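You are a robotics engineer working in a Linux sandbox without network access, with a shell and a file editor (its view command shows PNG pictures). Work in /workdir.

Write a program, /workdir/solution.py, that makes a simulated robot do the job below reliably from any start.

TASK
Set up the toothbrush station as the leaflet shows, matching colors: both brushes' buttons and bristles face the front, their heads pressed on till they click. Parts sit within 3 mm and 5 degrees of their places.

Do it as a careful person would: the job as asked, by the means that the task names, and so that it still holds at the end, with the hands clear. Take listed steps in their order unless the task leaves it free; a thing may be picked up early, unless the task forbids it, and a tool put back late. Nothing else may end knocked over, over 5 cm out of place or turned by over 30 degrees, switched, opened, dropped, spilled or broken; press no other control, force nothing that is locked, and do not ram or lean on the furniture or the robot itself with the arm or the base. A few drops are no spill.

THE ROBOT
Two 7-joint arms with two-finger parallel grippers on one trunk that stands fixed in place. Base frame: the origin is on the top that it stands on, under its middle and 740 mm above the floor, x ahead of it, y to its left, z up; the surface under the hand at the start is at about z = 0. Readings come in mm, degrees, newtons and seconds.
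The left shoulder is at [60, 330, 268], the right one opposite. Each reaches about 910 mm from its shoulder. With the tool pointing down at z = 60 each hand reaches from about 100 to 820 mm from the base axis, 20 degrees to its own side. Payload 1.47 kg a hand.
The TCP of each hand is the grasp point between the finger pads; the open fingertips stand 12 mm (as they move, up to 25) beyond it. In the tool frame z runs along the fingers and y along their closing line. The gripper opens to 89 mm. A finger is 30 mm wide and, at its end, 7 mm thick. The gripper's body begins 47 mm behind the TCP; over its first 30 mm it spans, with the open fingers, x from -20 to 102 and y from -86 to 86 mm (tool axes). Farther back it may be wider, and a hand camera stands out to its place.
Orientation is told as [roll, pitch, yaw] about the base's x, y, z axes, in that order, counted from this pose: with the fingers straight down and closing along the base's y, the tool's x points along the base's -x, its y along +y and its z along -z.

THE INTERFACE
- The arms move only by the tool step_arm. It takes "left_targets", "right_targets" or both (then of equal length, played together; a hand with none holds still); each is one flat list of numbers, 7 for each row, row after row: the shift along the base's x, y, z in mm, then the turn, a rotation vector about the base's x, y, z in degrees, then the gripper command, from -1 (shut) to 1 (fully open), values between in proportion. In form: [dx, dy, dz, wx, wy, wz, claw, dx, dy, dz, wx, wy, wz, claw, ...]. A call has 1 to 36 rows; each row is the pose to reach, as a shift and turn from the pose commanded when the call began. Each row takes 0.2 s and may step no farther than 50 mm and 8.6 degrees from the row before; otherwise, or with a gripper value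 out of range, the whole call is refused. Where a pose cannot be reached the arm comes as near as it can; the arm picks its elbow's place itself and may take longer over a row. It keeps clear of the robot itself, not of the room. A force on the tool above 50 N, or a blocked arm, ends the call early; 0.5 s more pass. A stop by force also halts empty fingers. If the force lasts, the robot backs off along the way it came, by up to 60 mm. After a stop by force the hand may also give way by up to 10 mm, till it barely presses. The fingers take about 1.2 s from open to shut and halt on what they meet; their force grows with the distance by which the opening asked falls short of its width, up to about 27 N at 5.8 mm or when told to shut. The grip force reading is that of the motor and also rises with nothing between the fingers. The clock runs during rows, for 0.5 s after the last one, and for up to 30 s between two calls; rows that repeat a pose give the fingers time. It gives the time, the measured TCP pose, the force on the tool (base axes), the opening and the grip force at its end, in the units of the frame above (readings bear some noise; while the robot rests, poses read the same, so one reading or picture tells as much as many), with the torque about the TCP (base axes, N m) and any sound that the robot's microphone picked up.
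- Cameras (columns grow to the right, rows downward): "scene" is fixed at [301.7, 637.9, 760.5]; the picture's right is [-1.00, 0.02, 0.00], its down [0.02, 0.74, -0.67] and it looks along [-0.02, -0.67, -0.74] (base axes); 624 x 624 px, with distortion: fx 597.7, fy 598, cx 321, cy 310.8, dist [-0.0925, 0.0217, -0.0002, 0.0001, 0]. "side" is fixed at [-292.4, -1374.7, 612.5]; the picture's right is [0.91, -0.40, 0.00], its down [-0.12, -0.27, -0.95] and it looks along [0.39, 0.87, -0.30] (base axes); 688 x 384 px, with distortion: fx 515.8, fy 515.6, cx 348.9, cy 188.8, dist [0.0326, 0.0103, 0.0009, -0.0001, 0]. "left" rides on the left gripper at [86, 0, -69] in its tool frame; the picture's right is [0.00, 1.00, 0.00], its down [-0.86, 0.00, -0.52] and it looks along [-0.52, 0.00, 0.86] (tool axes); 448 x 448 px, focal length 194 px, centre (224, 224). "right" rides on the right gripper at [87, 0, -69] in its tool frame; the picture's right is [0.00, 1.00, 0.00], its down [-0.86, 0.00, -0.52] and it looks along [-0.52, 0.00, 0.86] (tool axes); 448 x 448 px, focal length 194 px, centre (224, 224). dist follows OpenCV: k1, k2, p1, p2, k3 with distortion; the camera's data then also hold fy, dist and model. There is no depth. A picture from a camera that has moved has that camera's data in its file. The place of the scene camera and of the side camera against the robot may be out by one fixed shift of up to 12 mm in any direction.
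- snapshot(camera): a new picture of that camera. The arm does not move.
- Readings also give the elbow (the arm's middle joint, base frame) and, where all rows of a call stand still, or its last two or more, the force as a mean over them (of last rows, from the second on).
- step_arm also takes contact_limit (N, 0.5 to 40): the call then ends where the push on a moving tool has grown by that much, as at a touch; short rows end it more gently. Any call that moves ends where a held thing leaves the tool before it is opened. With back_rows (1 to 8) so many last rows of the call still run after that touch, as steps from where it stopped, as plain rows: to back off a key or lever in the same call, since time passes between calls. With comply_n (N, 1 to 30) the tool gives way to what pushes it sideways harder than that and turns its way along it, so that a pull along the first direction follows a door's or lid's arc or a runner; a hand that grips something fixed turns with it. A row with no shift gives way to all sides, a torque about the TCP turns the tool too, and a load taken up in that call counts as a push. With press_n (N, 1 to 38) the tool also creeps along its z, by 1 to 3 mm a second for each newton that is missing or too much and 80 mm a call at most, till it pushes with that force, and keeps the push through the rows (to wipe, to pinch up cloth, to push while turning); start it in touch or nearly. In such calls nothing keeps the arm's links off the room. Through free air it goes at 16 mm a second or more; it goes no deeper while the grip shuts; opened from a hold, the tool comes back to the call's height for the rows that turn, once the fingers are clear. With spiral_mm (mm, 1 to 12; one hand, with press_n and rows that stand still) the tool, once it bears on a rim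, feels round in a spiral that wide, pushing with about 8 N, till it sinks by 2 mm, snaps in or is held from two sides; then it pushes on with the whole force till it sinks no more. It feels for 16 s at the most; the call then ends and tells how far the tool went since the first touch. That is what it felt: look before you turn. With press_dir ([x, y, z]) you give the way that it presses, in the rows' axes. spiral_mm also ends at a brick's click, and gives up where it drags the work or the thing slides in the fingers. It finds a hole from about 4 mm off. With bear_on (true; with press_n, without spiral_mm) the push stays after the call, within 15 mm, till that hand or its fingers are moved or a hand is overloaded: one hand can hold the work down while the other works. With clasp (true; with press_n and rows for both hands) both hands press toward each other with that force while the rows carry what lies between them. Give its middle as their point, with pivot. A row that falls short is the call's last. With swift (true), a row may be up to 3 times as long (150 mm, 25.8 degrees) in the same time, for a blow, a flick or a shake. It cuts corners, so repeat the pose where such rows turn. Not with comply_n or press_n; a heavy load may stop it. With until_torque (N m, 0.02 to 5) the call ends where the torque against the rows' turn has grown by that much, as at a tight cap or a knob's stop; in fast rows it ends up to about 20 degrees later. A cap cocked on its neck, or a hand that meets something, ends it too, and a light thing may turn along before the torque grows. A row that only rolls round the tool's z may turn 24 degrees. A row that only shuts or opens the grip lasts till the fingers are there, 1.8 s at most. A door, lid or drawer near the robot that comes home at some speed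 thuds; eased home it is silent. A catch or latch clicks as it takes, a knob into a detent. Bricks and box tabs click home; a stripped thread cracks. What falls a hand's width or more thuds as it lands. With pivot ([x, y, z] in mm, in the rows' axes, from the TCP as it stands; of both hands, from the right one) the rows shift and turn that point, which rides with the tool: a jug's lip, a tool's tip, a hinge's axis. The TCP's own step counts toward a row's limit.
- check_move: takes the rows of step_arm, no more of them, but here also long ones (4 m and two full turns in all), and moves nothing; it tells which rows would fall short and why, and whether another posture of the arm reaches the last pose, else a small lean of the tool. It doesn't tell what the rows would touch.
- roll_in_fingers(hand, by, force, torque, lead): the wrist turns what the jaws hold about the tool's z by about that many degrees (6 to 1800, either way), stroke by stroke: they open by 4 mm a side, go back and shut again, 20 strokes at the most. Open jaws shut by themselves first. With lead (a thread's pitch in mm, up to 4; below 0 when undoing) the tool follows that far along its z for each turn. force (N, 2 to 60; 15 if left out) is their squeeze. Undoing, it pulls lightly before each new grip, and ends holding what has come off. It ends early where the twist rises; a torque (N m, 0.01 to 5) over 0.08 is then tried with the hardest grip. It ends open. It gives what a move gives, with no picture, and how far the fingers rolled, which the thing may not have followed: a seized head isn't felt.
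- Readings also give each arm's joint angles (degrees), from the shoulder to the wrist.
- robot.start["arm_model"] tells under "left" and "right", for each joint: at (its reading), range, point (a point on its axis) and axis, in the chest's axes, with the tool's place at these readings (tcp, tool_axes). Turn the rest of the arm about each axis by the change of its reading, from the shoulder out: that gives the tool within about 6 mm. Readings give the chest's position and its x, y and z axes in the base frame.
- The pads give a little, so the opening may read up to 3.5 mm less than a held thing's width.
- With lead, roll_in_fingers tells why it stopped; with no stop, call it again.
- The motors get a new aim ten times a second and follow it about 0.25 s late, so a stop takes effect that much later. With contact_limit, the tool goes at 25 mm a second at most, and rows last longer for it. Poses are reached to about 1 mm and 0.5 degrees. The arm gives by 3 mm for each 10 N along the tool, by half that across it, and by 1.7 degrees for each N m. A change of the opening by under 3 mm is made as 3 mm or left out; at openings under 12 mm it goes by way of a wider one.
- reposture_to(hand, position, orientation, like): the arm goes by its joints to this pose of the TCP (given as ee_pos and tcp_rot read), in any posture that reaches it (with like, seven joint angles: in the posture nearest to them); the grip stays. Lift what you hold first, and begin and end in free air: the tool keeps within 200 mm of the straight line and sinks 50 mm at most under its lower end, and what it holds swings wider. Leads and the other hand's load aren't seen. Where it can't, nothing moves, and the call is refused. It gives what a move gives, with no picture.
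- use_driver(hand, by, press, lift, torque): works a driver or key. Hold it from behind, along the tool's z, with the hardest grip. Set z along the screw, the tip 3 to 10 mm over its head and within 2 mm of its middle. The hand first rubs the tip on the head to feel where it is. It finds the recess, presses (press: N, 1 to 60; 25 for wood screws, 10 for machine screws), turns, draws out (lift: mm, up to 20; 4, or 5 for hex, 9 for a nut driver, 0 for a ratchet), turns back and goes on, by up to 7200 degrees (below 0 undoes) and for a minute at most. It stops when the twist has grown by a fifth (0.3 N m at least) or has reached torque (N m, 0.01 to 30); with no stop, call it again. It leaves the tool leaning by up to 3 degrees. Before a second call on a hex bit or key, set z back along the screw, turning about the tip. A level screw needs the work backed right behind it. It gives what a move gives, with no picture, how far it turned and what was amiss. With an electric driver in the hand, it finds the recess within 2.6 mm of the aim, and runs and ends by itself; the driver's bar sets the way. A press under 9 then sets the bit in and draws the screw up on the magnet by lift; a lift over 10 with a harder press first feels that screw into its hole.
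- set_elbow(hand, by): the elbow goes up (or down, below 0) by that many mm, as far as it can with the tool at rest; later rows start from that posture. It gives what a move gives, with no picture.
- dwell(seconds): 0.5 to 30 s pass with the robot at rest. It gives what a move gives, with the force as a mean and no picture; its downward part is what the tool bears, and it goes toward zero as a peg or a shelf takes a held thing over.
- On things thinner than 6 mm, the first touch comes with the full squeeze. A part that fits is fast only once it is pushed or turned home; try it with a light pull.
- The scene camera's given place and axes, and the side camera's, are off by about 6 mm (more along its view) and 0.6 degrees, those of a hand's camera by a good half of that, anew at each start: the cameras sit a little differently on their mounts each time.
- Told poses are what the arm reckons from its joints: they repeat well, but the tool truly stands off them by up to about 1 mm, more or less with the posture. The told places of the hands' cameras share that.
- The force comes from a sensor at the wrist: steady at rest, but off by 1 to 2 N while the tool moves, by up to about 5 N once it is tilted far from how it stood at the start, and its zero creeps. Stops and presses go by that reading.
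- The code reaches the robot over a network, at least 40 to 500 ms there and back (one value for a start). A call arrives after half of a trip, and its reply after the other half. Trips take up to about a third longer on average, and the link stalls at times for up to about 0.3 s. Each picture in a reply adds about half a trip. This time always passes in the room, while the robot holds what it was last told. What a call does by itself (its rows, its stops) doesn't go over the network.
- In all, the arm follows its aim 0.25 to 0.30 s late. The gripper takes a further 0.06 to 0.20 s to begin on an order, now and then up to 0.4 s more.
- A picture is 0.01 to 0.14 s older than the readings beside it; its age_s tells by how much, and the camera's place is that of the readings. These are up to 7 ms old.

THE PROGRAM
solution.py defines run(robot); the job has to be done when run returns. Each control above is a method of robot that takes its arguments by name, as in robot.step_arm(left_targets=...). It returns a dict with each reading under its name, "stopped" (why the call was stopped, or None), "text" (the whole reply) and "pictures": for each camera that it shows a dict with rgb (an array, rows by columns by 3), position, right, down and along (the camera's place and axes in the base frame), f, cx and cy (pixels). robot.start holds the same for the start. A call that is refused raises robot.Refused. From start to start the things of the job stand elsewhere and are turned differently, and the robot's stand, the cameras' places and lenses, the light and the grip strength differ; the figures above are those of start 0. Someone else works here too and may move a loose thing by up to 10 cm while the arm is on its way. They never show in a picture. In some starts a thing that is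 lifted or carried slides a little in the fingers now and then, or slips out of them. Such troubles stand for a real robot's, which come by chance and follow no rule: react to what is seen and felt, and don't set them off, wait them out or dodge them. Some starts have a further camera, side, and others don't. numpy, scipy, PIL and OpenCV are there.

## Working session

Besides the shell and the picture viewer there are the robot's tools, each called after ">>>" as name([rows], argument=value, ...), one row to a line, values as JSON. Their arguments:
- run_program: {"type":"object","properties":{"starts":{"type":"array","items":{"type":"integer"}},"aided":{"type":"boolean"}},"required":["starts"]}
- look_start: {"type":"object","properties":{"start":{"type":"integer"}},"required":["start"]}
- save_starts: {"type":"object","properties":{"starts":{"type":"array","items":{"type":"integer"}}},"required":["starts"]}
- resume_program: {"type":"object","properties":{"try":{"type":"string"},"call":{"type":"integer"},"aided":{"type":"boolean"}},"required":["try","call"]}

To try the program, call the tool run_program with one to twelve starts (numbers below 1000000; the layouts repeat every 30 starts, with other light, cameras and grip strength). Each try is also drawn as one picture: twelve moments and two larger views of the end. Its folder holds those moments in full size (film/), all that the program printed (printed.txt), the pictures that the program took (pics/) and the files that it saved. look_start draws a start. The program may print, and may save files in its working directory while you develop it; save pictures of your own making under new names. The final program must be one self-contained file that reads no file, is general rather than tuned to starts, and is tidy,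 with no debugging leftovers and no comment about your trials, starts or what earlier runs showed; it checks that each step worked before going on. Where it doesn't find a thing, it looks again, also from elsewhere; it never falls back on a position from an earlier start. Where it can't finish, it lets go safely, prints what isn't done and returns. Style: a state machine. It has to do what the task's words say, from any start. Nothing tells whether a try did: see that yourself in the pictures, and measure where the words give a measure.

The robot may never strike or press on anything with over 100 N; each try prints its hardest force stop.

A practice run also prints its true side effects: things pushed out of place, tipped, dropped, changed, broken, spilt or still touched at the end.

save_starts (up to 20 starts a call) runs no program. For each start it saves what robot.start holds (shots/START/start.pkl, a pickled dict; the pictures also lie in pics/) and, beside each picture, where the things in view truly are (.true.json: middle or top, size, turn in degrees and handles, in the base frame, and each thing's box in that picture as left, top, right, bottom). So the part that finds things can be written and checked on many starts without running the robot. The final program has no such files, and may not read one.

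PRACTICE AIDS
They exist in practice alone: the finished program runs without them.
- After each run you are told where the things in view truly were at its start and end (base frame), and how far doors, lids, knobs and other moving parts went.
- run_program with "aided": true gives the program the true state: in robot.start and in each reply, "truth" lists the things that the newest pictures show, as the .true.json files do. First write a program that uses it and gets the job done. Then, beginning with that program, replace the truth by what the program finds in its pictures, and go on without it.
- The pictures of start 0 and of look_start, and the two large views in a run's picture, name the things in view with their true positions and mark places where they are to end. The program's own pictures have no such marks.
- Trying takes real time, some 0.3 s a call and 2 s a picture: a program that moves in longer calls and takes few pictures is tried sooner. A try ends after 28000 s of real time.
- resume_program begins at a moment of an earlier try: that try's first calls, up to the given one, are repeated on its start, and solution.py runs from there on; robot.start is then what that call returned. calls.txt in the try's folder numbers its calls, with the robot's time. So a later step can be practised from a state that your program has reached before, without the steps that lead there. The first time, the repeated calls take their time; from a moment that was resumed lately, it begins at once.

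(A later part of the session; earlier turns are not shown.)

>>> run_program(starts=[51,48,37,32], aided=true)

```text
start 51: the program ran to its end; ended at 438 s after 189 calls; force stops 0; side effects: none; picture: runs/019_start51/film.png
truly, at the start (base frame, mm): blue toothbrush handle middle [428.0, 190.0, 91.0], turned -70.0 degrees; pink toothbrush handle middle [428.0, 110.0, 91.0], turned -115.0 degrees; green brush head middle [356.0, -280.0, 48.0], turned -90.0 degrees; yellow brush head middle [276.0, -280.0, 48.0], turned -90.0 degrees; brush head cover middle [467.0, -271.0, 64.0], turned 51.0 degrees; upturned gargle cup middle [212.0, 247.0, 48.0], turned -163.0 degrees; sand timer middle [484.0, -131.0, 49.0], turned -138.0 degrees; drip drawer middle [193.0, 98.0, 17.0], turned -61.0 degrees; blue brush head middle [276.0, -349.0, 48.0], turned -110.0 degrees; pink brush head middle [356.0, -351.0, 49.0], turned -65.0 degrees; blue guest towel middle [348.0, -602.0, 22.0], its own corners [[424.0, -700.0, 3.0], [329.0, -637.0, 3.0], [217.0, -639.0, 35.0], [402.0, -455.0, 13.0]], 30% lying open; toothbrush station leaflet middle [640.0, -100.0, 133.0], turned -92.0 degrees; toothbrush station base middle [398.0, -80.0, 34.0], turned -90.0 degrees; toothbrush board middle [358.0, -80.0, 11.0], turned -90.0 degrees
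truly, at the end (base frame, mm): blue toothbrush handle middle [380.0, -50.0, 117.0], turned -90.0 degrees; pink toothbrush handle middle [380.0, -110.0, 117.0], turned -89.0 degrees; green brush head middle [395.0, -160.0, 82.0], turned -90.0 degrees; yellow brush head middle [395.0, -184.0, 82.0], turned -90.0 degrees; brush head cover middle [398.0, -171.0, 90.0], turned 67.0 degrees; upturned gargle cup middle [399.0, 12.0, 75.0], turned -148.0 degrees; sand timer middle [428.0, -80.0, 75.0], turned -139.0 degrees; drip drawer middle [371.0, -80.0, 22.0], turned -90.0 degrees; blue brush head middle [378.0, -50.0, 220.0], turned -90.0 degrees; pink brush head middle [378.0, -110.0, 220.0], turned -90.0 degrees; bamboo drain grid middle [450.0, 478.0, 19.0], turned -2.0 degrees; blue guest towel middle [348.0, -602.0, 22.0], its own corners [[424.0, -700.0, 3.0], [329.0, -637.0, 3.0], [217.0, -639.0, 35.0], [402.0, -454.0, 12.0]], 30% lying open; lavender guest soap middle [417.0, 380.0, 19.0], turned -86.0 degrees; lavender guest soap middle [483.0, 380.0, 19.0], turned -93.0 degrees; china soap dish middle [575.0, 430.0, 18.0], turned -90.0 degrees; soap board middle [563.0, 430.0, 4.0], turned -90.0 degrees
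53 J7 -40  
      #183 l rows 4 lim 6 at [376.8, -107.5, 262.0] [0.2, 10.0, 89.5] miss [ 0.4  0.  19. ] F [0.4, 0.4, 0.4] gap 14.4 elb 553 J7 -41 stopped in row 2 (left hand): the force on the tool changed by as much as was asked; the c 
  424  1314 INSERT    0.0s pink head err [-0.1 -0.3 -1.3] yaw -0.2 lean 0.2/0 | base err [ 0.3 -0.6 -1. ] yaw -0.2 lean 0.1/0 | out -1.0
  424  1314 PRESS     0.0s pink head err [-0.1 -0.3 -1.3] yaw -0.2 lean 0.2/0 | base err [ 0.3 -0.6 -1. ] yaw -0.2 lean 0.1/0 | out -1.0
      #184 l rows 1 lim None at [376.8, -107.5, 261.9] [0.2, 10.0, 89.5] miss [ 0.4  0.  -0.1] F [0.6, 0.4, -0.2] gap 27.9 elb 553 J7 -41  
      #185 l rows 5 lim None at [376.6, -95.0, 333.2] [0.2, 10.1, 89.5] miss [-0.2 -0.   0.3] F [0.6, 0.3, -0.2] gap 27.9 elb 557 J7 -41  
  428  1321 RELEASE   0.0s 
      #186 picture left 
  428  1322 VERIFY    0.1s pink head err [-0.2 -0.6 -0.3] yaw -0.2 lean 0.8/0 | base err [ 0.3 -0.6 -1. ] yaw -0.2 lean 0.1/0 | off [0.  0.9 0.9 0. ] placed True
        fits base:0.90/350 pink head:0.85/93 pink head:0.85/99
  428  1322 CHOOSE    0.0s 
      #187 l rows 17 lim None at [228.5, -80.4, 249.9] [0.2, -25.2, 9.8] miss [ 0.2  0.2 -0.1] F [0.0, 0.3, 1.1] gap 27.9 elb 564 J7 -82  
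      #188 picture left 
  433  1330 INSPECT   0.5s 
        board err [-0.3 -0.1 -6.9] yaw -0.1 lean 0.1/0
        base err [ 0.3 -0.6 -1. ] yaw -0.2 lean 0.1/0
        drawer err [ 1.2 -0.  -0.8] yaw -0.2 lean 0.9/0
        sand timer err [ 1.1 -0.7 -1.4] lean 0.3/0
        yellow head err [ 0.6  0.3 -1.1] yaw -0.2 lean 1.5/0
        green head err [ 0.5  0.6 -1.3] yaw -0.2 lean 1.9/0
        cover err [ 0.6 -1.3 -1.3] lean 0.9/0
        cup err [-0.  -0.1 -1. ] lean 0.3/0
        pink handle err [-0.  -0.3 -0.2] yaw 0.4 lean 0.7/0
        blue handle err [ 0.2 -0.3 -0.4] yaw 1.0 lean 0.4/0
        blue head err [ 0.9 -0.2 -0.9] yaw -0.0 lean 0.6/0
        pink head err [-0.2 -0.6 -0.3] yaw -0.2 lean 0.8/0
        mounts [[-1.56, -0.78, 1.69, -0.34, 0.07, -0.01], [5.21, 2.01, -3.85, 0.3, -0.45, 0.17]]
        fits base:0.91/318 drawer:0.95/367 sand timer:0.85/91 cover:0.52/243 cup:0.93/133 pink handle:0.83/138 pink handle:0.83/139 blue handle:0.89/191 blue handle:0.93/190 blue head:0.62/154 blue head:0.69/153 pink head:0.00/0 pink head:0.00/0
      #189 l rows 18 lim None at [329.6, 470.7, 380.0] [0.2, -0.1, 50.1] miss [-0.4  0.7  0. ] F [0.1, -0.1, 0.1] gap 27.9 elb 506 J7 -128  
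The toothbrush station is set up.
  438  1340 FINISH    0.0s

start 48: the program ran to its end; ended at 505 s after 262 calls; force stops 0; side effects: none; picture: runs/019_start48/film.png
truly, at the start (base frame, mm): blue toothbrush handle middle [428.0, 240.0, 91.0], turned -70.0 degrees; pink toothbrush handle middle [428.0, 160.0, 91.0], turned -115.0 degrees; green brush head middle [356.0, -230.0, 48.0], turned -90.0 degrees; yellow brush head middle [276.0, -230.0, 48.0], turned -90.0 degrees; brush head cover middle [460.0, -288.0, 64.0], turned -16.0 degrees; upturned gargle cup middle [141.0, 234.0, 28.0], turned -92.0 degrees; sand timer middle [336.0, 251.0, 48.0], turned 46.0 degrees; drip drawer middle [221.0, 103.0, 18.0], turned 83.0 degrees; blue brush head middle [276.0, -299.0, 49.0], turned -110.0 degrees; pink brush head middle [356.0, -301.0, 49.0], turned -65.0 degrees; toothbrush station base middle [398.0, -30.0, 34.0], turned -90.0 degrees; toothbrush board middle [358.0, -30.0, 11.0], turned -90.0 degrees; toothbrush station leaflet middle [635.0, -69.0, 133.0], turned -89.0 degrees; blue guest towel middle [349.0, -552.0, 22.0], its own corners [[425.0, -649.0, 3.0], [329.0, -586.0, 3.0], [217.0, -589.0, 34.0], [402.0, -405.0, 13.0]], 30% lying open; lavender guest soap middle [417.0, 430.0, 19.0], turned -86.0 degrees; lavender guest soap middle [483.0, 430.0, 19.0], turned -93.0 degrees
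truly, at the end (base frame, mm): blue toothbrush handle middle [428.0, 240.0, 91.0], turned -70.0 degrees; pink toothbrush handle middle [428.0, 160.0, 91.0], turned -115.0 degrees; green brush head middle [395.0, -110.0, 82.0], turned -90.0 degrees; yellow brush head middle [396.0, -133.0, 82.0], turned -90.0 degrees; brush head cover middle [398.0, -121.0, 90.0], turned -13.0 degrees; upturned gargle cup middle [238.0, 230.0, 36.0], turned -120.0 degrees; sand timer middle [428.0, -30.0, 75.0], turned 46.0 degrees; drip drawer middle [371.0, -30.0, 22.0], turned -90.0 degrees; blue brush head middle [275.0, -299.0, 49.0], turned -110.0 degrees; pink brush head middle [355.0, -301.0, 49.0], turned -65.0 degrees; blue guest towel middle [349.0, -552.0, 22.0], its own corners [[425.0, -649.0, 3.0], [329.0, -586.0, 3.0], [217.0, -589.0, 35.0], [402.0, -404.0, 12.0]], 30% lying open; lavender guest soap middle [417.0, 430.0, 19.0], turned -86.0 degrees; bamboo drain grid middle [450.0, 528.0, 19.0], turned -2.0 degrees; china soap dish middle [575.0, 480.0, 18.0], turned -90.0 degrees; soap board middle [563.0, 480.0, 4.0], turned -90.0 degrees
 hold z48 pick [  7.3  12.7 149.4 178.9 189.9] place [  7.5  13.  150.  179.5 191.6] open 70.5 rel 68.5 ASIDE
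      #251 l rows 9 lim None at [252.3, 221.0, 136.6] [0.1, -14.8, 149.2] miss [-0.4 -0.3  0.5] F [0.0, 0.2, 0.5] gap 71.6 elb 534 J7 -16  
      #252 picture left 
  484  1358 APPROACH  0.1s cup err [-0.3 -0.9  0.5] lean 90.3/91 | base err [-0.7 -0.1 -0.5] yaw 0.2 lean 0.2/0
        fits cup:0.88/281 base:0.00/0
      #253 l rows 3 lim None at [244.8, 225.6, 102.1] [0.1, -14.8, 149.7] miss [ 0.  -0.  -0.2] F [-0.1, 0.3, 0.4] gap 71.6 elb 540 J7 -15  
      #254 l rows 15 lim 6 at [232.3, 232.4, 46.1] [0.1, -14.7, 149.7] miss [ 0.4 -0.5  0.1] F [0.1, 0.1, 0.5] gap 71.6 elb 554 J7 -14  
      #255 l rows 1 lim None at [232.3, 232.4, 46.0] [0.1, -14.7, 149.7] miss [ 0.4 -0.5  0. ] F [0.0, 0.1, 0.7] gap 53.6 elb 554 J7 -14  
  492  1373 GRASP     0.0s cup err [ 0.5 -0.1  0.4] lean 90.3/91 | base err [-0.7 -0.1 -0.5] yaw 0.2 lean 0.2/0
      #256 l rows 7 lim None at [233.3, 232.7, 71.3] [-0.2, -14.9, 150.2] miss [ 0.4 -0.1  0.1] F [0.2, 0.1, 0.2] gap 53.6 elb 544 J7 -15  
  494  1377 CARRY     0.0s 
      #257 picture left 
  494  1378 ALIGN     0.1s cup err [ 1.  -0.1  0.9] lean 91.6/91 | base err [-0.7 -0.1 -0.5] yaw 0.2 lean 0.2/0 | in hand [0.  0.1 0.1] [-0.   1.5  0.3]
        fits base:0.00/0 cup:0.96/312 cup:0.29/299 cup:0.38/262
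      #258 l rows 9 lim 6 at [233.2, 232.6, 46.8] [0.0, -16.4, 150.2] miss [ 0.5 -0.5  5.8] F [-0.1, 0.1, 0.1] gap 53.6 elb 556 J7 -13 stopped in row 9 (left hand): the force on the tool changed by as much as was asked; the c 
  497  1383 INSERT    0.0s cup err [ 0.6 -1.1  1.3] lean 90.1/91 | base err [-0.7 -0.1 -0.5] yaw 0.2 lean 0.2/0 | out 0.8
      #259 l rows 1 lim None at [233.3, 232.5, 46.8] [0.0, -16.4, 150.1] miss [ 0.6 -0.6  0. ] F [-0.1, 0.1, 0.5] gap 68.8 elb 556 J7 -13  
      #260 l rows 5 lim None at [250.4, 223.0, 116.2] [0.0, -16.3, 150.2] miss [-0.2  0.4  0.4] F [0.0, 0.1, 0.4] gap 68.8 elb 541 J7 -14  
  500  1389 RELEASE   0.0s 
      #261 picture left 
  500  1390 VERIFY    0.1s cup err [-0.4 -0.   0.5] lean 90.1/91 | base err [-0.7 -0.1 -0.5] yaw 0.2 lean 0.2/0 | off [  1.8 193.6  90.2   0. ] placed False
        fits base:0.00/0 cup:0.91/310
  500  1390 CHOOSE    0.0s 
      #262 l rows 21 lim None at [330.1, 470.0, 380.1] [-0.1, 0.1, 50.3] miss [0.1 0.  0.1] F [0.1, 0.3, 0.3] gap 68.8 elb 527 J7 -138  
Not in place: cup, pink handle, blue handle, blue head, pink head
  505  1401 FINISH    0.0s

start 37: the program ran to its end; ended at 243 s after 123 calls; force stops 0; side effects: none; picture: runs/019_start37/film.png
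truly, at the start (base frame, mm): blue toothbrush handle middle [378.0, 290.0, 91.0], turned -70.0 degrees; pink toothbrush handle middle [378.0, 210.0, 91.0], turned -115.0 degrees; green brush head middle [306.0, -180.0, 48.0], turned -90.0 degrees; yellow brush head middle [226.0, -180.0, 48.0], turned -90.0 degrees; brush head cover middle [401.0, -257.0, 65.0], turned -130.0 degrees; upturned gargle cup middle [267.0, 408.0, 48.0], turned 121.0 degrees; sand timer middle [405.0, 294.0, 48.0], turned -133.0 degrees; drip drawer middle [165.0, 133.0, 18.0], turned 125.0 degrees; blue brush head middle [226.0, -249.0, 49.0], turned -110.0 degrees; pink brush head middle [306.0, -251.0, 49.0], turned -65.0 degrees; toothbrush station base middle [348.0, 20.0, 34.0], turned -90.0 degrees; toothbrush station leaflet middle [603.0, -10.0, 133.0], turned -90.0 degrees; toothbrush board middle [308.0, 20.0, 11.0], turned -90.0 degrees; lavender guest soap middle [433.0, 480.0, 19.0], turned -93.0 degrees; lavender guest soap middle [367.0, 480.0, 19.0], turned -86.0 degrees; blue guest towel middle [299.0, -502.0, 22.0], its own corners [[375.0, -600.0, 3.0], [279.0, -536.0, 3.0], [167.0, -539.0, 34.0], [352.0, -355.0, 13.0]], 30% lying open
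truly, at the end (base frame, mm): blue toothbrush handle middle [378.0, 290.0, 91.0], turned -70.0 degrees; pink toothbrush handle middle [378.0, 210.0, 91.0], turned -115.0 degrees; green brush head middle [307.0, -180.0, 48.0], turned -90.0 degrees; yellow brush head middle [227.0, -180.0, 48.0], turned -90.0 degrees; brush head cover middle [402.0, -257.0, 64.0], turned -130.0 degrees; upturned gargle cup middle [267.0, 408.0, 48.0], turned 121.0 degrees; sand timer middle [405.0, 294.0, 48.0], turned -133.0 degrees; drip drawer middle [211.0, 17.0, 18.0], turned -90.0 degrees; blue brush head middle [227.0, -249.0, 48.0], turned -110.0 degrees; pink brush head middle [307.0, -251.0, 48.0], turned -65.0 degrees; blue guest towel middle [299.0, -502.0, 22.0], its own corners [[375.0, -600.0, 3.0], [279.0, -536.0, 3.0], [167.0, -539.0, 34.0], [352.0, -354.0, 12.0]], 30% lying open; lavender guest soap middle [367.0, 480.0, 19.0], turned -86.0 degrees; lavender guest soap middle [433.0, 480.0, 19.0], turned -93.0 degrees; bamboo drain grid middle [400.0, 578.0, 19.0], turned -2.0 degrees; china soap dish middle [525.0, 530.0, 18.0], turned -90.0 degrees; soap board middle [513.0, 530.0, 4.0], turned -90.0 degrees
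, 3.1, -179.9] miss [0.4 0.2 4.4] F [-3.0, 6.6, 18.5] gap 16.0 elb 530 J7 38  
      #113 l rows 16 lim 3.0 at [183.6, 15.9, 41.1] [-0.2, 2.9, 179.9] miss [-14.1  -0.1   4.5] F [-0.8, 1.0, 2.2] gap 16.0 elb 530 J7 38 stopped in row 4 (left hand): the force on the tool changed by as much as was asked; the c 
  222   793 INSERT    0.0s drawer err [20.8 -0.5  1.8] yaw -0.5 lean 0.2/5 | base err [ 2.2 -4.5 -0.6] yaw -0.3 lean 0.2/0 | out 76.5
      #114 l rows 2 lim None at [178.6, 15.2, 41.1] [-0.1, 2.9, 179.9] miss [ 0.1 -1.1  0.3] F [-0.5, -0.5, 0.4] gap 16.0 elb 530 J7 38  
  223   796 BACK_OFF  0.0s 
      #115 l rows 3 lim None at [178.4, 15.7, 43.3] [0.1, 3.3, 180.0] miss [-0.2 -0.4 -0.4] F [-0.1, 0.2, -0.8] gap 16.0 elb 530 J7 38  
      #116 l rows 16 lim 3.0 at [192.8, 16.1, 43.3] [0.1, 3.2, 180.0] miss [-0.8  0.1 -0.4] F [-0.4, -0.4, -0.8] gap 16.0 elb 531 J7 37  
      #117 l rows 18 lim 6 at [206.1, 16.0, 43.0] [0.1, 3.0, 179.7] miss [-54.9   0.3  -1. ] F [-0.3, -0.2, -0.8] gap 16.0 elb 533 J7 35 stopped in row 7 (left hand): the force on the tool changed by as much as was asked; the c 
  231   814 INSERT    0.0s drawer err [25.5 -0.8  1.9] yaw -0.7 lean 0.2/5 | base err [ 2.2 -4.5 -0.6] yaw -0.3 lean 0.2/0 | out 49.9
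      #118 l rows 4 lim None at [165.8, 16.4, 43.7] [-0.3, 3.2, -179.8] miss [-0.2  0.3  0.1] F [0.3, 0.1, -0.9] gap 16.0 elb 529 J7 41  
  232   818 BACK_OFF  0.0s 
      #119 picture left 
  232   820 ALIGN     0.2s drawer err [25.2 -0.6  1.8] yaw -0.2 lean 0.3/5 | base err [ 2.2 -4.5 -0.6] yaw -0.3 lean 0.2/0 | in hand [21.8  0.  -0.4] [-0.1 -3.   0.4]
        fits base:0.00/0 drawer:0.26/1732 drawer:0.17/593 drawer:0.06/908
  232   820 PUT_DOWN  0.2s 
      #120 l rows 23 lim 6 at [166.4, 16.0, 41.3] [-0.2, 3.2, -179.8] miss [ 0.5 -0.2 87.7] F [-0.1, 0.2, 0.2] gap 16.0 elb 529 J7 41 stopped in row 3 (left hand): the force on the tool changed by as much as was asked; the c 
      #121 l rows 1 lim None at [166.3, 16.0, 41.3] [-0.2, 3.2, -179.7] miss [ 0.4 -0.2  0. ] F [0.1, -0.1, -0.3] gap 30.0 elb 529 J7 41  
      #122 l rows 5 lim None at [162.0, 15.5, 112.5] [-0.2, 3.3, -179.7] miss [ 0.  -0.4 -0.7] F [-0.2, -0.1, -0.3] gap 30.0 elb 512 J7 42  
      #123 l rows 25 lim None at [329.4, 470.0, 379.4] [0.1, 0.1, 50.1] miss [-0.6  0.  -0.6] F [-0.3, 0.0, -0.4] gap 30.0 elb 491 J7 -124  
Not in place: drawer, sand timer, yellow head, green head, cover, cup, pink handle, blue handle, blue head, pink head
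  243   843 FINISH    0.0s

start 32: the program ran to its end; ended at 878 s after 390 calls; force stops 0; side effects: none; picture: runs/019_start32/film.png
truly, at the start (base frame, mm): blue toothbrush handle middle [428.0, 240.0, 91.0], turned -70.0 degrees; pink toothbrush handle middle [428.0, 160.0, 91.0], turned -115.0 degrees; green brush head middle [356.0, -230.0, 48.0], turned -90.0 degrees; yellow brush head middle [276.0, -230.0, 48.0], turned -90.0 degrees; brush head cover middle [399.0, -256.0, 64.0], turned -80.0 degrees; upturned gargle cup middle [202.0, 256.0, 48.0], turned 160.0 degrees; sand timer middle [479.0, 208.0, 48.0], turned 91.0 degrees; drip drawer middle [252.0, 135.0, 18.0], turned -90.0 degrees; blue brush head middle [276.0, -299.0, 48.0], turned -110.0 degrees; pink brush head middle [356.0, -301.0, 48.0], turned -65.0 degrees; toothbrush station base middle [398.0, -30.0, 34.0], turned -90.0 degrees; toothbrush station leaflet middle [640.0, -68.0, 133.0], turned -88.0 degrees; toothbrush board middle [358.0, -30.0, 11.0], turned -90.0 degrees; blue guest towel middle [349.0, -552.0, 22.0], its own corners [[425.0, -649.0, 3.0], [329.0, -586.0, 3.0], [217.0, -589.0, 34.0], [402.0, -405.0, 13.0]], 30% lying open
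truly, at the end (base frame, mm): blue toothbrush handle middle [428.0, 240.0, 91.0], turned -70.0 degrees; pink toothbrush handle middle [428.0, 160.0, 91.0], turned -115.0 degrees; green brush head middle [356.0, -230.0, 48.0], turned -90.0 degrees; yellow brush head middle [396.0, -133.0, 82.0], turned -90.0 degrees; brush head cover middle [399.0, -256.0, 64.0], turned -80.0 degrees; upturned gargle cup middle [202.0, 256.0, 48.0], turned 160.0 degrees; sand timer middle [428.0, -30.0, 75.0], turned 91.0 degrees; drip drawer middle [372.0, -30.0, 22.0], turned -90.0 degrees; blue brush head middle [276.0, -299.0, 49.0], turned -110.0 degrees; pink brush head middle [356.0, -301.0, 49.0], turned -65.0 degrees; blue guest towel middle [349.0, -552.0, 22.0], its own corners [[425.0, -649.0, 3.0], [329.0, -586.0, 3.0], [217.0, -589.0, 35.0], [402.0, -404.0, 12.0]], 30% lying open; lavender guest soap middle [417.0, 430.0, 19.0], turned -86.0 degrees; bamboo drain grid middle [450.0, 528.0, 19.0], turned -2.0 degrees; lavender guest soap middle [483.0, 430.0, 19.0], turned -93.0 degrees; china soap dish middle [575.0, 480.0, 18.0], turned -90.0 degrees; soap board middle [563.0, 480.0, 4.0], turned -90.0 degrees
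1] yaw -0.5 lean 0.0/0
        blue handle MISSING
        blue head err [-1.1 -0.6 -2.5] yaw -0.2 lean 0.2/0
        pink head err [-0.9 -0.2 -2.5] yaw -0.6 lean 0.2/0
        mounts [[-0.44, -1.58, -6.1, 0.07, 0.08, -0.08], [-2.54, 3.5, -1.35, -0.22, -0.12, 0.06]]
        fits blue handle:0.16/96 blue handle:0.16/81 blue handle:0.20/36 blue handle:0.34/163 blue handle:0.00/12 blue handle:0.00/0 blue handle:0.50/11 blue handle:0.15/232 blue handle:0.19/289 blue handle:0.21/298 blue handle:0.22/224 blue handle:0.19/286 blue handle:0.30/256 blue handle:0.22/241 blue handle:0.17/216 blue handle:0.00/0 sand timer:0.82/323 sand timer:0.83/319 sand timer:0.24/275
  853  2024 CHOOSE    0.0s 
      #383 r rows 22 lim None at [329.2, -470.2, 379.7] [0.2, -0.1, -50.3] miss [-0.8 -0.2 -0.3] F [0.3, 0.0, -0.1] gap 34.0 elb 541 J7 -163  
      #384 l rows 12 lim None at [386.2, 241.1, 225.5] [0.1, 0.0, 20.1] miss [-0.9  0.6  0.5] F [0.1, 0.6, -0.2] gap 35.1 elb 433 J7 -101  
      #385 picture left 
      #386 l rows 15 lim None at [427.1, 199.8, 224.8] [-0.1, 0.1, 89.9] miss [ 0.  -0.7 -0.2] F [0.3, 0.4, -0.3] gap 35.1 elb 511 J7 -41  
      #387 picture left 
      #388 l rows 16 lim None at [467.8, 240.2, 224.6] [-0.1, -0.1, 169.9] miss [ 0.7 -0.3 -0.4] F [-0.1, 0.3, -0.2] gap 35.1 elb 550 J7 19  
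      #389 picture left 
  872  2062 FIND      0.6s 
        board err [-0.7  0.2 -7.5] yaw -0.0 lean 0.1/0
        base err [ 0.2  2.7 -1.1] yaw 0.6 lean 0.2/0
        drawer err [-0.7  2.4 -0.7] yaw 0.4 lean 1.8/0
        sand timer err [ 0.5 -0.2 -1.4] lean 0.0/0
        yellow head err [ 1.8  2.1 -1.2] yaw 0.8 lean 1.5/1
        green head err [-1.1 -1.3 -0.7] yaw -2.6 lean 0.0/0
        cover err [ 0.5 -0.6 -5. ] lean 0.7/0
        cup err [-1.   0.7 -0.7] lean 0.3/0
        pink handle err [-0.8  0.6 -0.1] yaw -0.5 lean 0.0/0
        blue handle err [-1.   0.3 -0.5] yaw 0.1 lean 0.0/0
        blue head err [-1.1 -0.6 -2.5] yaw -0.2 lean 0.2/0
        pink head err [-0.9 -0.2 -2.5] yaw -0.6 lean 0.2/0
        mounts [[-0.44, -1.58, -6.1, 0.07, 0.08, -0.08], [-2.54, 3.5, -1.35, -0.22, -0.12, 0.06]]
        fits blue handle:0.86/747 blue handle:0.87/747 blue handle:0.86/747 blue handle:0.87/747
  872  2062 CHOOSE    0.0s 
      #390 l rows 21 lim None at [329.5, 470.0, 380.4] [0.0, 0.1, 50.1] miss [-0.5  0.   0.4] F [0.0, 0.7, 0.0] gap 35.1 elb 394 J7 -98  
Not in place: green head, cover, cup, pink handle, blue handle, blue head, pink head
  878  2075 FINISH    0.0s
```

```bash
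cd /workdir; ls; wc -l src/*.py; cat dev/lg.sh; ls runs | tail -20
```

```text
dev
pics
runs
shots
solution.py
src
start0
summ.py
  180 src/a_geom.py
  177 src/b_things.py
  390 src/c_sight.py
  237 src/d_scene.py
  128 src/e_arms.py
  301 src/f_plan.py
  385 src/g_job.py
 1798 total
#!/bin/bash
# compact log of a run
grep -v ' picture ' /workdir/runs/$1/printed.txt | grep -v 'lim None' | grep -v set_elbow | grep -v -E ' (CARRY|RELEASE) ' | sed -e 's/stopped in row \([0-9]*\) ([a-z]* hand): the force.*/TOUCH\1/' -e 's/ elb [0-9]* J7 [-0-9]*//' -e 's/ | base err [^|]*lean [0-9./]* *\(|\|$\)/ \1/' | cut -c1-${2:-200}
006_start0
007_start2
008_start9
009_start9
010_start9
011_start9
012_start9
013_start9
014_start9
015_start0
015_start9
016_start0
016_start9
017_start0
017_start9
018_start0
019_start32
019_start37
019_start48
019_start51
```

```bash
cd /workdir; cat src/a_geom.py src/b_things.py
```

```text
"""Sets up the toothbrush station: a state machine over two arms, guided by the hand cameras."""
import heapq
import itertools
import re
from collections import Counter, namedtuple
from contextlib import suppress
from functools import cached_property, lru_cache, partial

import cv2
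import numpy as np
from scipy.spatial.transform import Rotation

# ---------------------------------------------------------------------- poses (4 x 4; mm and degrees)

X, Y, Z = np.eye(3)
SAME = np.eye(4)


def pose(at=(0, 0, 0), turn=(0, 0, 0)):
    """A pose from a place and a rotation vector."""
    out = np.eye(4)
    out[:3, :3] = cv2.Rodrigues(np.radians(np.array(turn, float)))[0]
    out[:3, 3] = at
    return out


def spin(axis, angle):
    return pose(turn=axis * angle)


def inverse(p):
    out = np.eye(4)
    out[:3, :3] = p[:3, :3].T
    out[:3, 3] = -p[:3, :3].T @ p[:3, 3]
    return out


def apply(p, points):
    return np.asarray(points, float) @ p[:3, :3].T + p[:3, 3]


def unit(v):
    return v / np.maximum(np.linalg.norm(v, axis=-1, keepdims=True), 1e-9)


def turn_between(a, b):
    """The rotation vector, in base axes, that takes pose a's axes to pose b's."""
    return Rotation.from_matrix(b[:3, :3] @ a[:3, :3].T).as_rotvec(degrees=True)


def angle_between(a, b):
    return float(np.linalg.norm(turn_between(a, b)))


def distance(a, b):
    return float(np.linalg.norm(a[:3, 3] - b[:3, 3]))


def blend(a, b, share):
    out = pose(turn=turn_between(a, b) * share) @ a
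    out[:3, 3] = a[:3, 3] + (b[:3, 3] - a[:3, 3]) * share
    return out


def lean(p):
    """The angle of a pose's z from straight up."""
    return float(np.degrees(np.arccos(np.clip(p[2, 2], -1, 1))))


def lean_and_yaw(p):
    """Splits a pose's turn into a yaw and the level rotation vector that then tips it."""
    tip = unit(np.cross(Z, p[:3, 2])) * lean(p)
    level = pose(turn=-tip) @ p
    return tip, float(np.degrees(np.arctan2(level[1, 0], level[0, 0])))


def upright(p):
    return pose(p[:3, 3], Z * lean_and_yaw(p)[1])


def nearest_turn(angle, to=0.0):
    return to + (angle - to + 180) % 360 - 180


DOWN = spin(Y, 180)


def tool_pose(at, yaw=0.0, pitch=0.0, roll=0.0):
    return pose(at) @ spin(Z, yaw) @ spin(Y, pitch) @ spin(X, roll) @ DOWN


# ---------------------------------------------------------------------- convex solids

class Solid:
    """A convex solid lofted through a stack of outlines, with sample points along its edges."""

    def __init__(self, rings, material, step=2.0):
        rings = np.array(rings, float)
        k, n, _ = rings.shape
        self.rings, self.material, self.corners = rings, material, rings.reshape(-1, 3)
        self.middle = self.corners.mean(0)
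        self.radius = np.linalg.norm(self.corners - self.middle, axis=1).max()
        ahead = np.roll(rings, -1, axis=1)
        sides = np.cross(ahead[:-1] - rings[:-1], rings[1:] - rings[:-1]).reshape(-1, 3)
        caps = [np.cross(r - r.mean(0), a - r.mean(0)).sum(0) for r, a in zip(rings[[0, -1]], ahead[[0, -1]])]
        anchors = np.vstack([rings[:-1].reshape(-1, 3), rings[0, :1], rings[-1, :1]])
        normals = unit(np.vstack([sides, caps]))
        self.normals = normals * np.sign(((anchors - self.middle) * normals).sum(1))[:, None]
        self.offsets = (anchors * self.normals).sum(1)
        side = np.arange((k - 1) * n).reshape(k - 1, n)
        layers = np.vstack([np.full(n, side.size), side, np.full(n, side.size + 1)])
        starts = np.vstack([self.corners, rings[:-1].reshape(-1, 3)])
        spans = np.vstack([ahead.reshape(-1, 3), rings[1:].reshape(-1, 3)]) - starts
        faces = np.vstack([np.stack([layers[:-1].ravel(), layers[1:].ravel()], 1),
                           np.stack([side.ravel(), np.roll(side, 1, axis=1).ravel()], 1)])
        counts = np.maximum(1, np.round(np.linalg.norm(spans, axis=1) / step)).astype(int)
        edge = np.repeat(np.arange(len(counts)), counts)
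        share = np.concatenate([(np.arange(c) + 0.5) / c for c in counts])
        self.points = starts[edge] + spans[edge] * share[:, None]
        self.spans = spans[edge] / counts[edge, None]
        self.faces = faces[edge]
        self.sharp = (self.normals[self.faces[:, 0]] * self.normals[self.faces[:, 1]]).sum(1) < 0.6

    def outline(self, eye):
        """Which edge samples lie on the silhouette or on a crease that faces the eye."""
        front = (self.normals @ eye > self.offsets)[self.faces]
        return (front[:, 0] != front[:, 1]) | (self.sharp & front[:, 0])

    def hit(self, eye, rays):
        """How far along each unit ray the solid begins (inf where it is missed)."""
        depth = np.full(len(rays), np.inf)
        to = self.middle - eye
        near = np.flatnonzero(to @ to - (rays @ to) ** 2 < self.radius ** 2)
        if len(near):
            rate = rays[near] @ self.normals.T
            at = (self.offsets - self.normals @ eye) / np.where(rate == 0, 1e-12, rate)
            enter = np.where(rate < 0, at, -np.inf).max(1)
            leave = np.where(rate >= 0, at, np.inf).min(1)
            depth[near] = np.where((enter < leave) & (enter > 0), enter, np.inf)
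        return depth

    def room(self, points):
        """A lower bound of each point's distance from the solid (below 0 inside)."""
        return (points @ self.normals.T - self.offsets).max(1)

    def skin(self, count):
        """Points spread over the surface, and their outward normals."""
        rings = np.vstack([self.rings[:1] * 0 + self.rings[0].mean(0), self.rings,
                           self.rings[:1] * 0 + self.rings[-1].mean(0)])
        ahead = np.roll(rings, -1, axis=1)
        triangles = np.concatenate([np.stack([rings[:-1], ahead[:-1], rings[1:]], 2),
                                    np.stack([ahead[1:], rings[1:], ahead[:-1]], 2)]).reshape(-1, 3, 3)
        areas = np.linalg.norm(np.cross(triangles[:, 1] - triangles[:, 0], triangles[:, 2] - triangles[:, 0]), axis=1)
        chosen = np.searchsorted(np.cumsum(areas) / areas.sum(), (np.arange(count) + 0.5) / count)
        shares = np.random.default_rng(0).dirichlet(np.ones(3), count)
        points = (triangles[chosen] * shares[:, :, None]).sum(1)
        return points, self.normals[(points @ self.normals.T - self.offsets).argmax(1)]


def lathe(profile, material, place=SAME, sides=32):
    """A solid of revolution about z from (z, radius) pairs."""
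    angles = np.arange(sides) * 2 * np.pi / sides
    grow = 2 / (1 + np.cos(np.pi / sides))
    rings = [np.stack([r * grow * np.cos(angles), r * grow * np.sin(angles), np.full(sides, z)], 1)
             for z, r in profile]
    return Solid(apply(place, rings), material)


def block(xs, ys, zs, material, corner=0.0, place=SAME, step=2.0):
    """A box whose edges along z are rounded by corner."""
    outline = [(xs[i] + corner * (np.cos(a) + 1 - 2 * i), ys[j] + corner * (np.sin(a) + 1 - 2 * j))
               for quarter, (i, j) in enumerate([(1, 1), (0, 1), (0, 0), (1, 0)])
               for a in np.radians(90 * quarter + np.linspace(0, 90, 6 if corner else 1))]
    return Solid(apply(place, [[(x, y, z) for x, y in outline] for z in zs]), material, step)


def wedge(*layers):
    """A solid of the gripper through level rectangles, each given as (z, xs, ys)."""
    return Solid([[(xs[1], ys[1], z), (xs[0], ys[1], z), (xs[0], ys[0], z), (xs[1], ys[0], z)]
                  for z, xs, ys in layers], "hidden", step=50)


# ---------------------------------------------------------------------- the things and the gripper
# A part's own frame has its origin at its foot, x to its back, y to its left and z up.

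BOARD_TOP = 8.0
STANDING = 8.5
BOARD_HALF = np.array([160.0, 390.0])
BASE_TOP = 26.0

# Where the fingers may take a part: a point midway between them, the width there, how far the tips go past the
# point, the yaws of the hand that are allowed (None: any), a cost, and whether the pads square it by flat faces.
Hold = namedtuple("Hold", "at width depth yaws cost flat", defaults=[False])

# Where a part belongs: on what, its place there, the way in, that way's length past the mouth, from how
# far out the part starts along it, and how high above its resting place it goes in.
Seat = namedtuple("Seat", "on at way length hover lift", defaults=[0])


class Thing:
    """A rigid thing, searched for by its first solid in steps of grain.

    Its pose is in the base frame, or in the tool's frame while an arm holds it. A thing that is round has no
    face; one that is round but for a button or bristles has these as its mark. Sand marks a timer's lower end.
    """

    def __init__(self, name, solids, grain, holds=(), seat=None, faced=True, mark=None, sand=None):
        self.name, self.solids, self.holds, self.seat = name, solids, holds, seat
        self.faced, self.mark, self.sand = faced, mark, sand
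        self.key, self.grain, self.lit = solids[0], grain, [solid for solid in solids if solid.material == "lit"]
        self.corners = np.vstack([s.corners for s in solids])
        self.low, self.high = self.corners.min(0), self.corners.max(0)
        self.middle = self.pivot = (self.low + self.high) / 2
        self.pose = self.holder = None
        self.placed = self.clicked = False

    @property
    def clicks(self):
        """Whether it is a push fit on another part."""
        return self.seat.on.seat is not None

    @property
    def slides(self):
        """Whether it goes into its seat from the side."""
        return not self.seat.way[2]

    @property
    def centre(self):
        return apply(self.pose, self.middle)

    @lru_cache(None)
    def cloud(self):
        """Surface points a few millimetres apart."""
        points = np.vstack([s.points for s in self.solids] + [s.skin(int(s.radius ** 2) + 20)[0] for s in self.solids])
        return points[np.unique(np.round(points / max(4.0, self.grain * 0.7)), axis=0, return_index=True)[1]]

    @lru_cache(None)
    def probes(self, of_mark=False):
        """Surface points that show, with their normals and tints."""
        found, solids = [], [self.mark] if of_mark else [solid for solid in self.solids if solid not in self.lit]
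        for solid in solids:
            points, normals = solid.skin(max(32, 160 // len(solids), int(2 * solid.radius)))
            bare = np.all([other.room(points + normals * 0.5) > 0 for other in self.solids], axis=0)
            tints = np.full(bare.sum(), TINT_OF[MATERIALS.index(solid.material)], np.int32)
            found.append((points[bare].astype(np.float32), normals[bare].astype(np.float32), tints))
        return [np.concatenate(column) for column in zip(*found)]


def make_walls(board):
    """What stands round the board and is kept clear of: the table, the leaflet, and what lies past either end."""
    x, y = BOARD_HALF
    walls = [wedge((-100, (-900, 900), (-900, 900)), (-BOARD_TOP, (-900, 900), (-900, 900))),
             wedge((-100, (-x, x), (-y, y)), (0, (-x, x), (-y, y))),
             wedge((-BOARD_TOP, (x + 16, x + 400), (-260, 260)), (265, (x + 150, x + 400), (-260, 260)))]
    walls += [wedge((-BOARD_TOP, (-x, x + 400), sorted((side * (y + 12), side * 900))),
                    (80, (-x, x + 400), sorted((side * (y + 70), side * 900)))) for side in (1, -1)]
    return [Solid(apply(board.pose, wall.rings), "hidden", step=500) for wall in walls]


def make_board():
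    return Thing("board", [block((-160, 160), (-390, 390), (-BOARD_TOP, 0), "board", 12, step=8)], 24)


def make_base():
    solids = [lathe([(BASE_TOP, 18.5), (48, 18.5)], colour, pose((-18, y, 0)))
              for colour, y in (("pink", -30), ("blue", 30))]
    solids += [block((-50, 50), (-130, 130), (0, BASE_TOP), "grey", 15),
               block((-50.05, -49), (-46.2, 46.2), (4.2, 19), "black"),
               lathe([(BASE_TOP, 15), (42, 15)], "white", pose((31, 0, 0)))]
    solids += [lathe([(BASE_TOP, 25), (30, 25), (34, 23)], "white", pose((0, y, 0))) for y in (92, -92)]
    for colour, y in (("green", -80), ("yellow", -104)):
        solids += [lathe([(33, 9.3), (34.1, 9.3)], colour, pose((0, y, 0)), 16),
                   lathe([(34, 2.5), (48, 2.5), (50, 1)], "white", pose((0, y, 0)), 8)]
    return Thing("base", solids, 8)


def make_drawer(base):
    tray, plate, knob = ((0, 72.4), (-44.7, 44.7)), ((-4, 0), (-50, 50)), ((-24, -4), (-8, 8))
    solids = [block(*tray, (0, 11.9), "white", 3), block(*plate, (0, 18.4), "white"), block(*knob, (0, 17.9), "white")]
    rim = [((69.4, 72.4), (-42, 42)), ((2, 70), (41.7, 44.7)), ((2, 70), (-44.7, -41.7))]
    solids += [block(*face, (z - 0.1, z), "lit") for face, z in [(plate, 18.5), (knob, 18)] + [(r, 12) for r in rim]]
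    holds = [Hold((-22.5, 0, 10), 16, 7, (0, 180), 0, True), Hold((-20, 0, 9), 16, 3, (0, 180), 2, True)]
    return Thing("drawer", solids, 8, holds, Seat(base, (-50, 0, 4.2), X, 72.4, 90, 1.8))


def make_timer(base):
    solids = [lathe([(71, 10.8), (79.5, 10.8)], "orange"), lathe([(0, 10.8), (8, 10.8)], "orange"),
              lathe([(8, 10.5), (71, 10.5)], "tube")]
    holds = [Hold((0, 0, 68), 21.6, 15, None, 0), Hold((0, 0, 45), 21.6, 10, None, 2),
             Hold((0, 0, 14), 21.6, 12, None, 3)]
    return Thing("sand timer", solids, 4, holds, Seat(base, (31, 0, BASE_TOP), -Z, 16, 46), faced=False, sand=16 * Z)


def make_head(colour, seat):
    solids = [block((-11, -2.3), (-4, 4), (59.5, 76), colour), lathe([(0, 6.3), (1, 6.9), (10, 6.9)], colour, sides=16),
              lathe([(10, 7), (24, 7), (36, 4.6)], "white", sides=16), lathe([(36, 4.6), (54.5, 3.2)], "white", sides=16),
              block((-2.3, 2.6), (-5.3, 5.3), (54.5, 77.5), "white", 1.5)]
    holds = [Hold((-4.2, 0, 68), 14, 11, (90, -90), 0, True), Hold((0, 0, 16), 14, 6, None, 32)]
    return Thing(colour + " head", solids, 3, holds, seat, mark=solids[0])


def make_cover(base):
    solids = [lathe([(91.5, 29), (93.5, 28.8), (95.5, 26.5)], "lid"), lathe([(0, 28.8), (91.5, 28.8)], "glass"),
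              lathe([(95.5, 8.7), (106, 8.7), (108.5, 7.4), (110, 4.5)], "white", sides=16)]
    holds = [Hold((0, 0, 104), 17.5, 6, None, 0), Hold((0, 0, 72), 58, 12, None, 6)]
    return Thing("cover", solids, 4, holds, Seat(base, (0, -92, BASE_TOP), -Z, 8, 110), faced=False)


def make_cup(base):
    holds = [Hold((0, 0, 68), 53.5, 12, None, 0), Hold((0, 0, 48), 54.5, 12, None, 2),
             Hold((0, 0, 16), 56, 12, None, 3)]
    return Thing("cup", [lathe([(0, 28.3), (78.5, 25.9), (80, 24.4)], "red")], 8, holds,
                 Seat(base, (0, 92, BASE_TOP), -Z, 8, 36), faced=False)


def make_handle(colour, base, y):
    button = pose((0, 0, 103.1), (0, -90, 0))
    solids = [lathe([(85, 14), (110, 13.25), (139.6, 10.95), (146.6, 6.3)], colour),
              lathe([(0, 13), (2, 14), (85, 14)], "white"),
              lathe([(146.6, 2.5), (162.4, 2.5), (165, 1)], "steel", sides=8),
              lathe([(12, 5.1), (14.6, 5.1)], "white", button, 16)]
    holds = [Hold((0, 0, 128), 24.4, 13, (0, 15, -15, 30, -30), 0),
             Hold((0, 0, 128), 24.4, 13, (180, 165, -165, 150, -150), 14), Hold((0, 0, 66), 28, 8, None, 14)]
    return Thing(colour + " handle", solids, 5, holds, Seat(base, (-18, y, BASE_TOP), -Z, 22, 50),
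                 mark=lathe([(14, 3.2), (14.6, 3.2)], "white", button, 16))


def make_parts(base):
    """The parts in the leaflet's order."""
    pink, blue = make_handle("pink", base, -30), make_handle("blue", base, 30)
    spares = [make_head(colour, Seat(base, (0, y, 34), -Z, 16, 42)) for colour, y in (("yellow", -104), ("green", -80))]
    heads = [make_head(colour, Seat(handle, (0, 0, 146.6), -Z, 18.4, 44))
             for colour, handle in (("blue", blue), ("pink", pink))]
    return [make_drawer(base), make_timer(base), *spares, make_cover(base), make_cup(base), pink, blue, *heads]


def tip_reach(gap):
    """How far the fingertips stand beyond the TCP at this opening."""
    return float(np.sqrt(55 ** 2 - (gap / 2 - 8.9) ** 2) - 30)


@lru_cache(None)
def gripper(gap):
    """The hand's solids in the tool frame, for an opening in whole millimetres."""
    tip, half, elbow, wide, link = tip_reach(gap), gap / 2, 53 + 0.4 * gap, (-15, 15), (-17, 17)
    solids = []
    for side in (1, -1):
        def across(inner, outer):
            return sorted((side * inner, side * outer))
        solids += [wedge((tip - 6, wide, across(half, half + 7)), (tip, wide, across(half, half + 7))),
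                   wedge((tip - 38, wide, across(half, half + 12)), (tip - 6, wide, across(half, half + 12))),
                   wedge((tip - 58, link, across(half, elbow)), (tip - 38, link, across(half, half + 18))),
                   wedge((-70, link, across(10, elbow)), (tip - 58, link, across(half, elbow)))]
    return solids + [wedge((-130, (-37, 37), (-52, 52)), (-47, (-26.5, 26.5), (-52, 52))),
                     wedge((-120, (-60, -30), (-25, 25)), (-75, (-60, -30), (-25, 25))),
                     wedge((-130, (30, 108), (-16, 16)), (-96, (30, 108), (-16, 16)), (-58, (68, 108), (-16, 16))),
                     lathe([(-300, 62), (-170, 62), (-130, 48)], "hidden", sides=8)]
```

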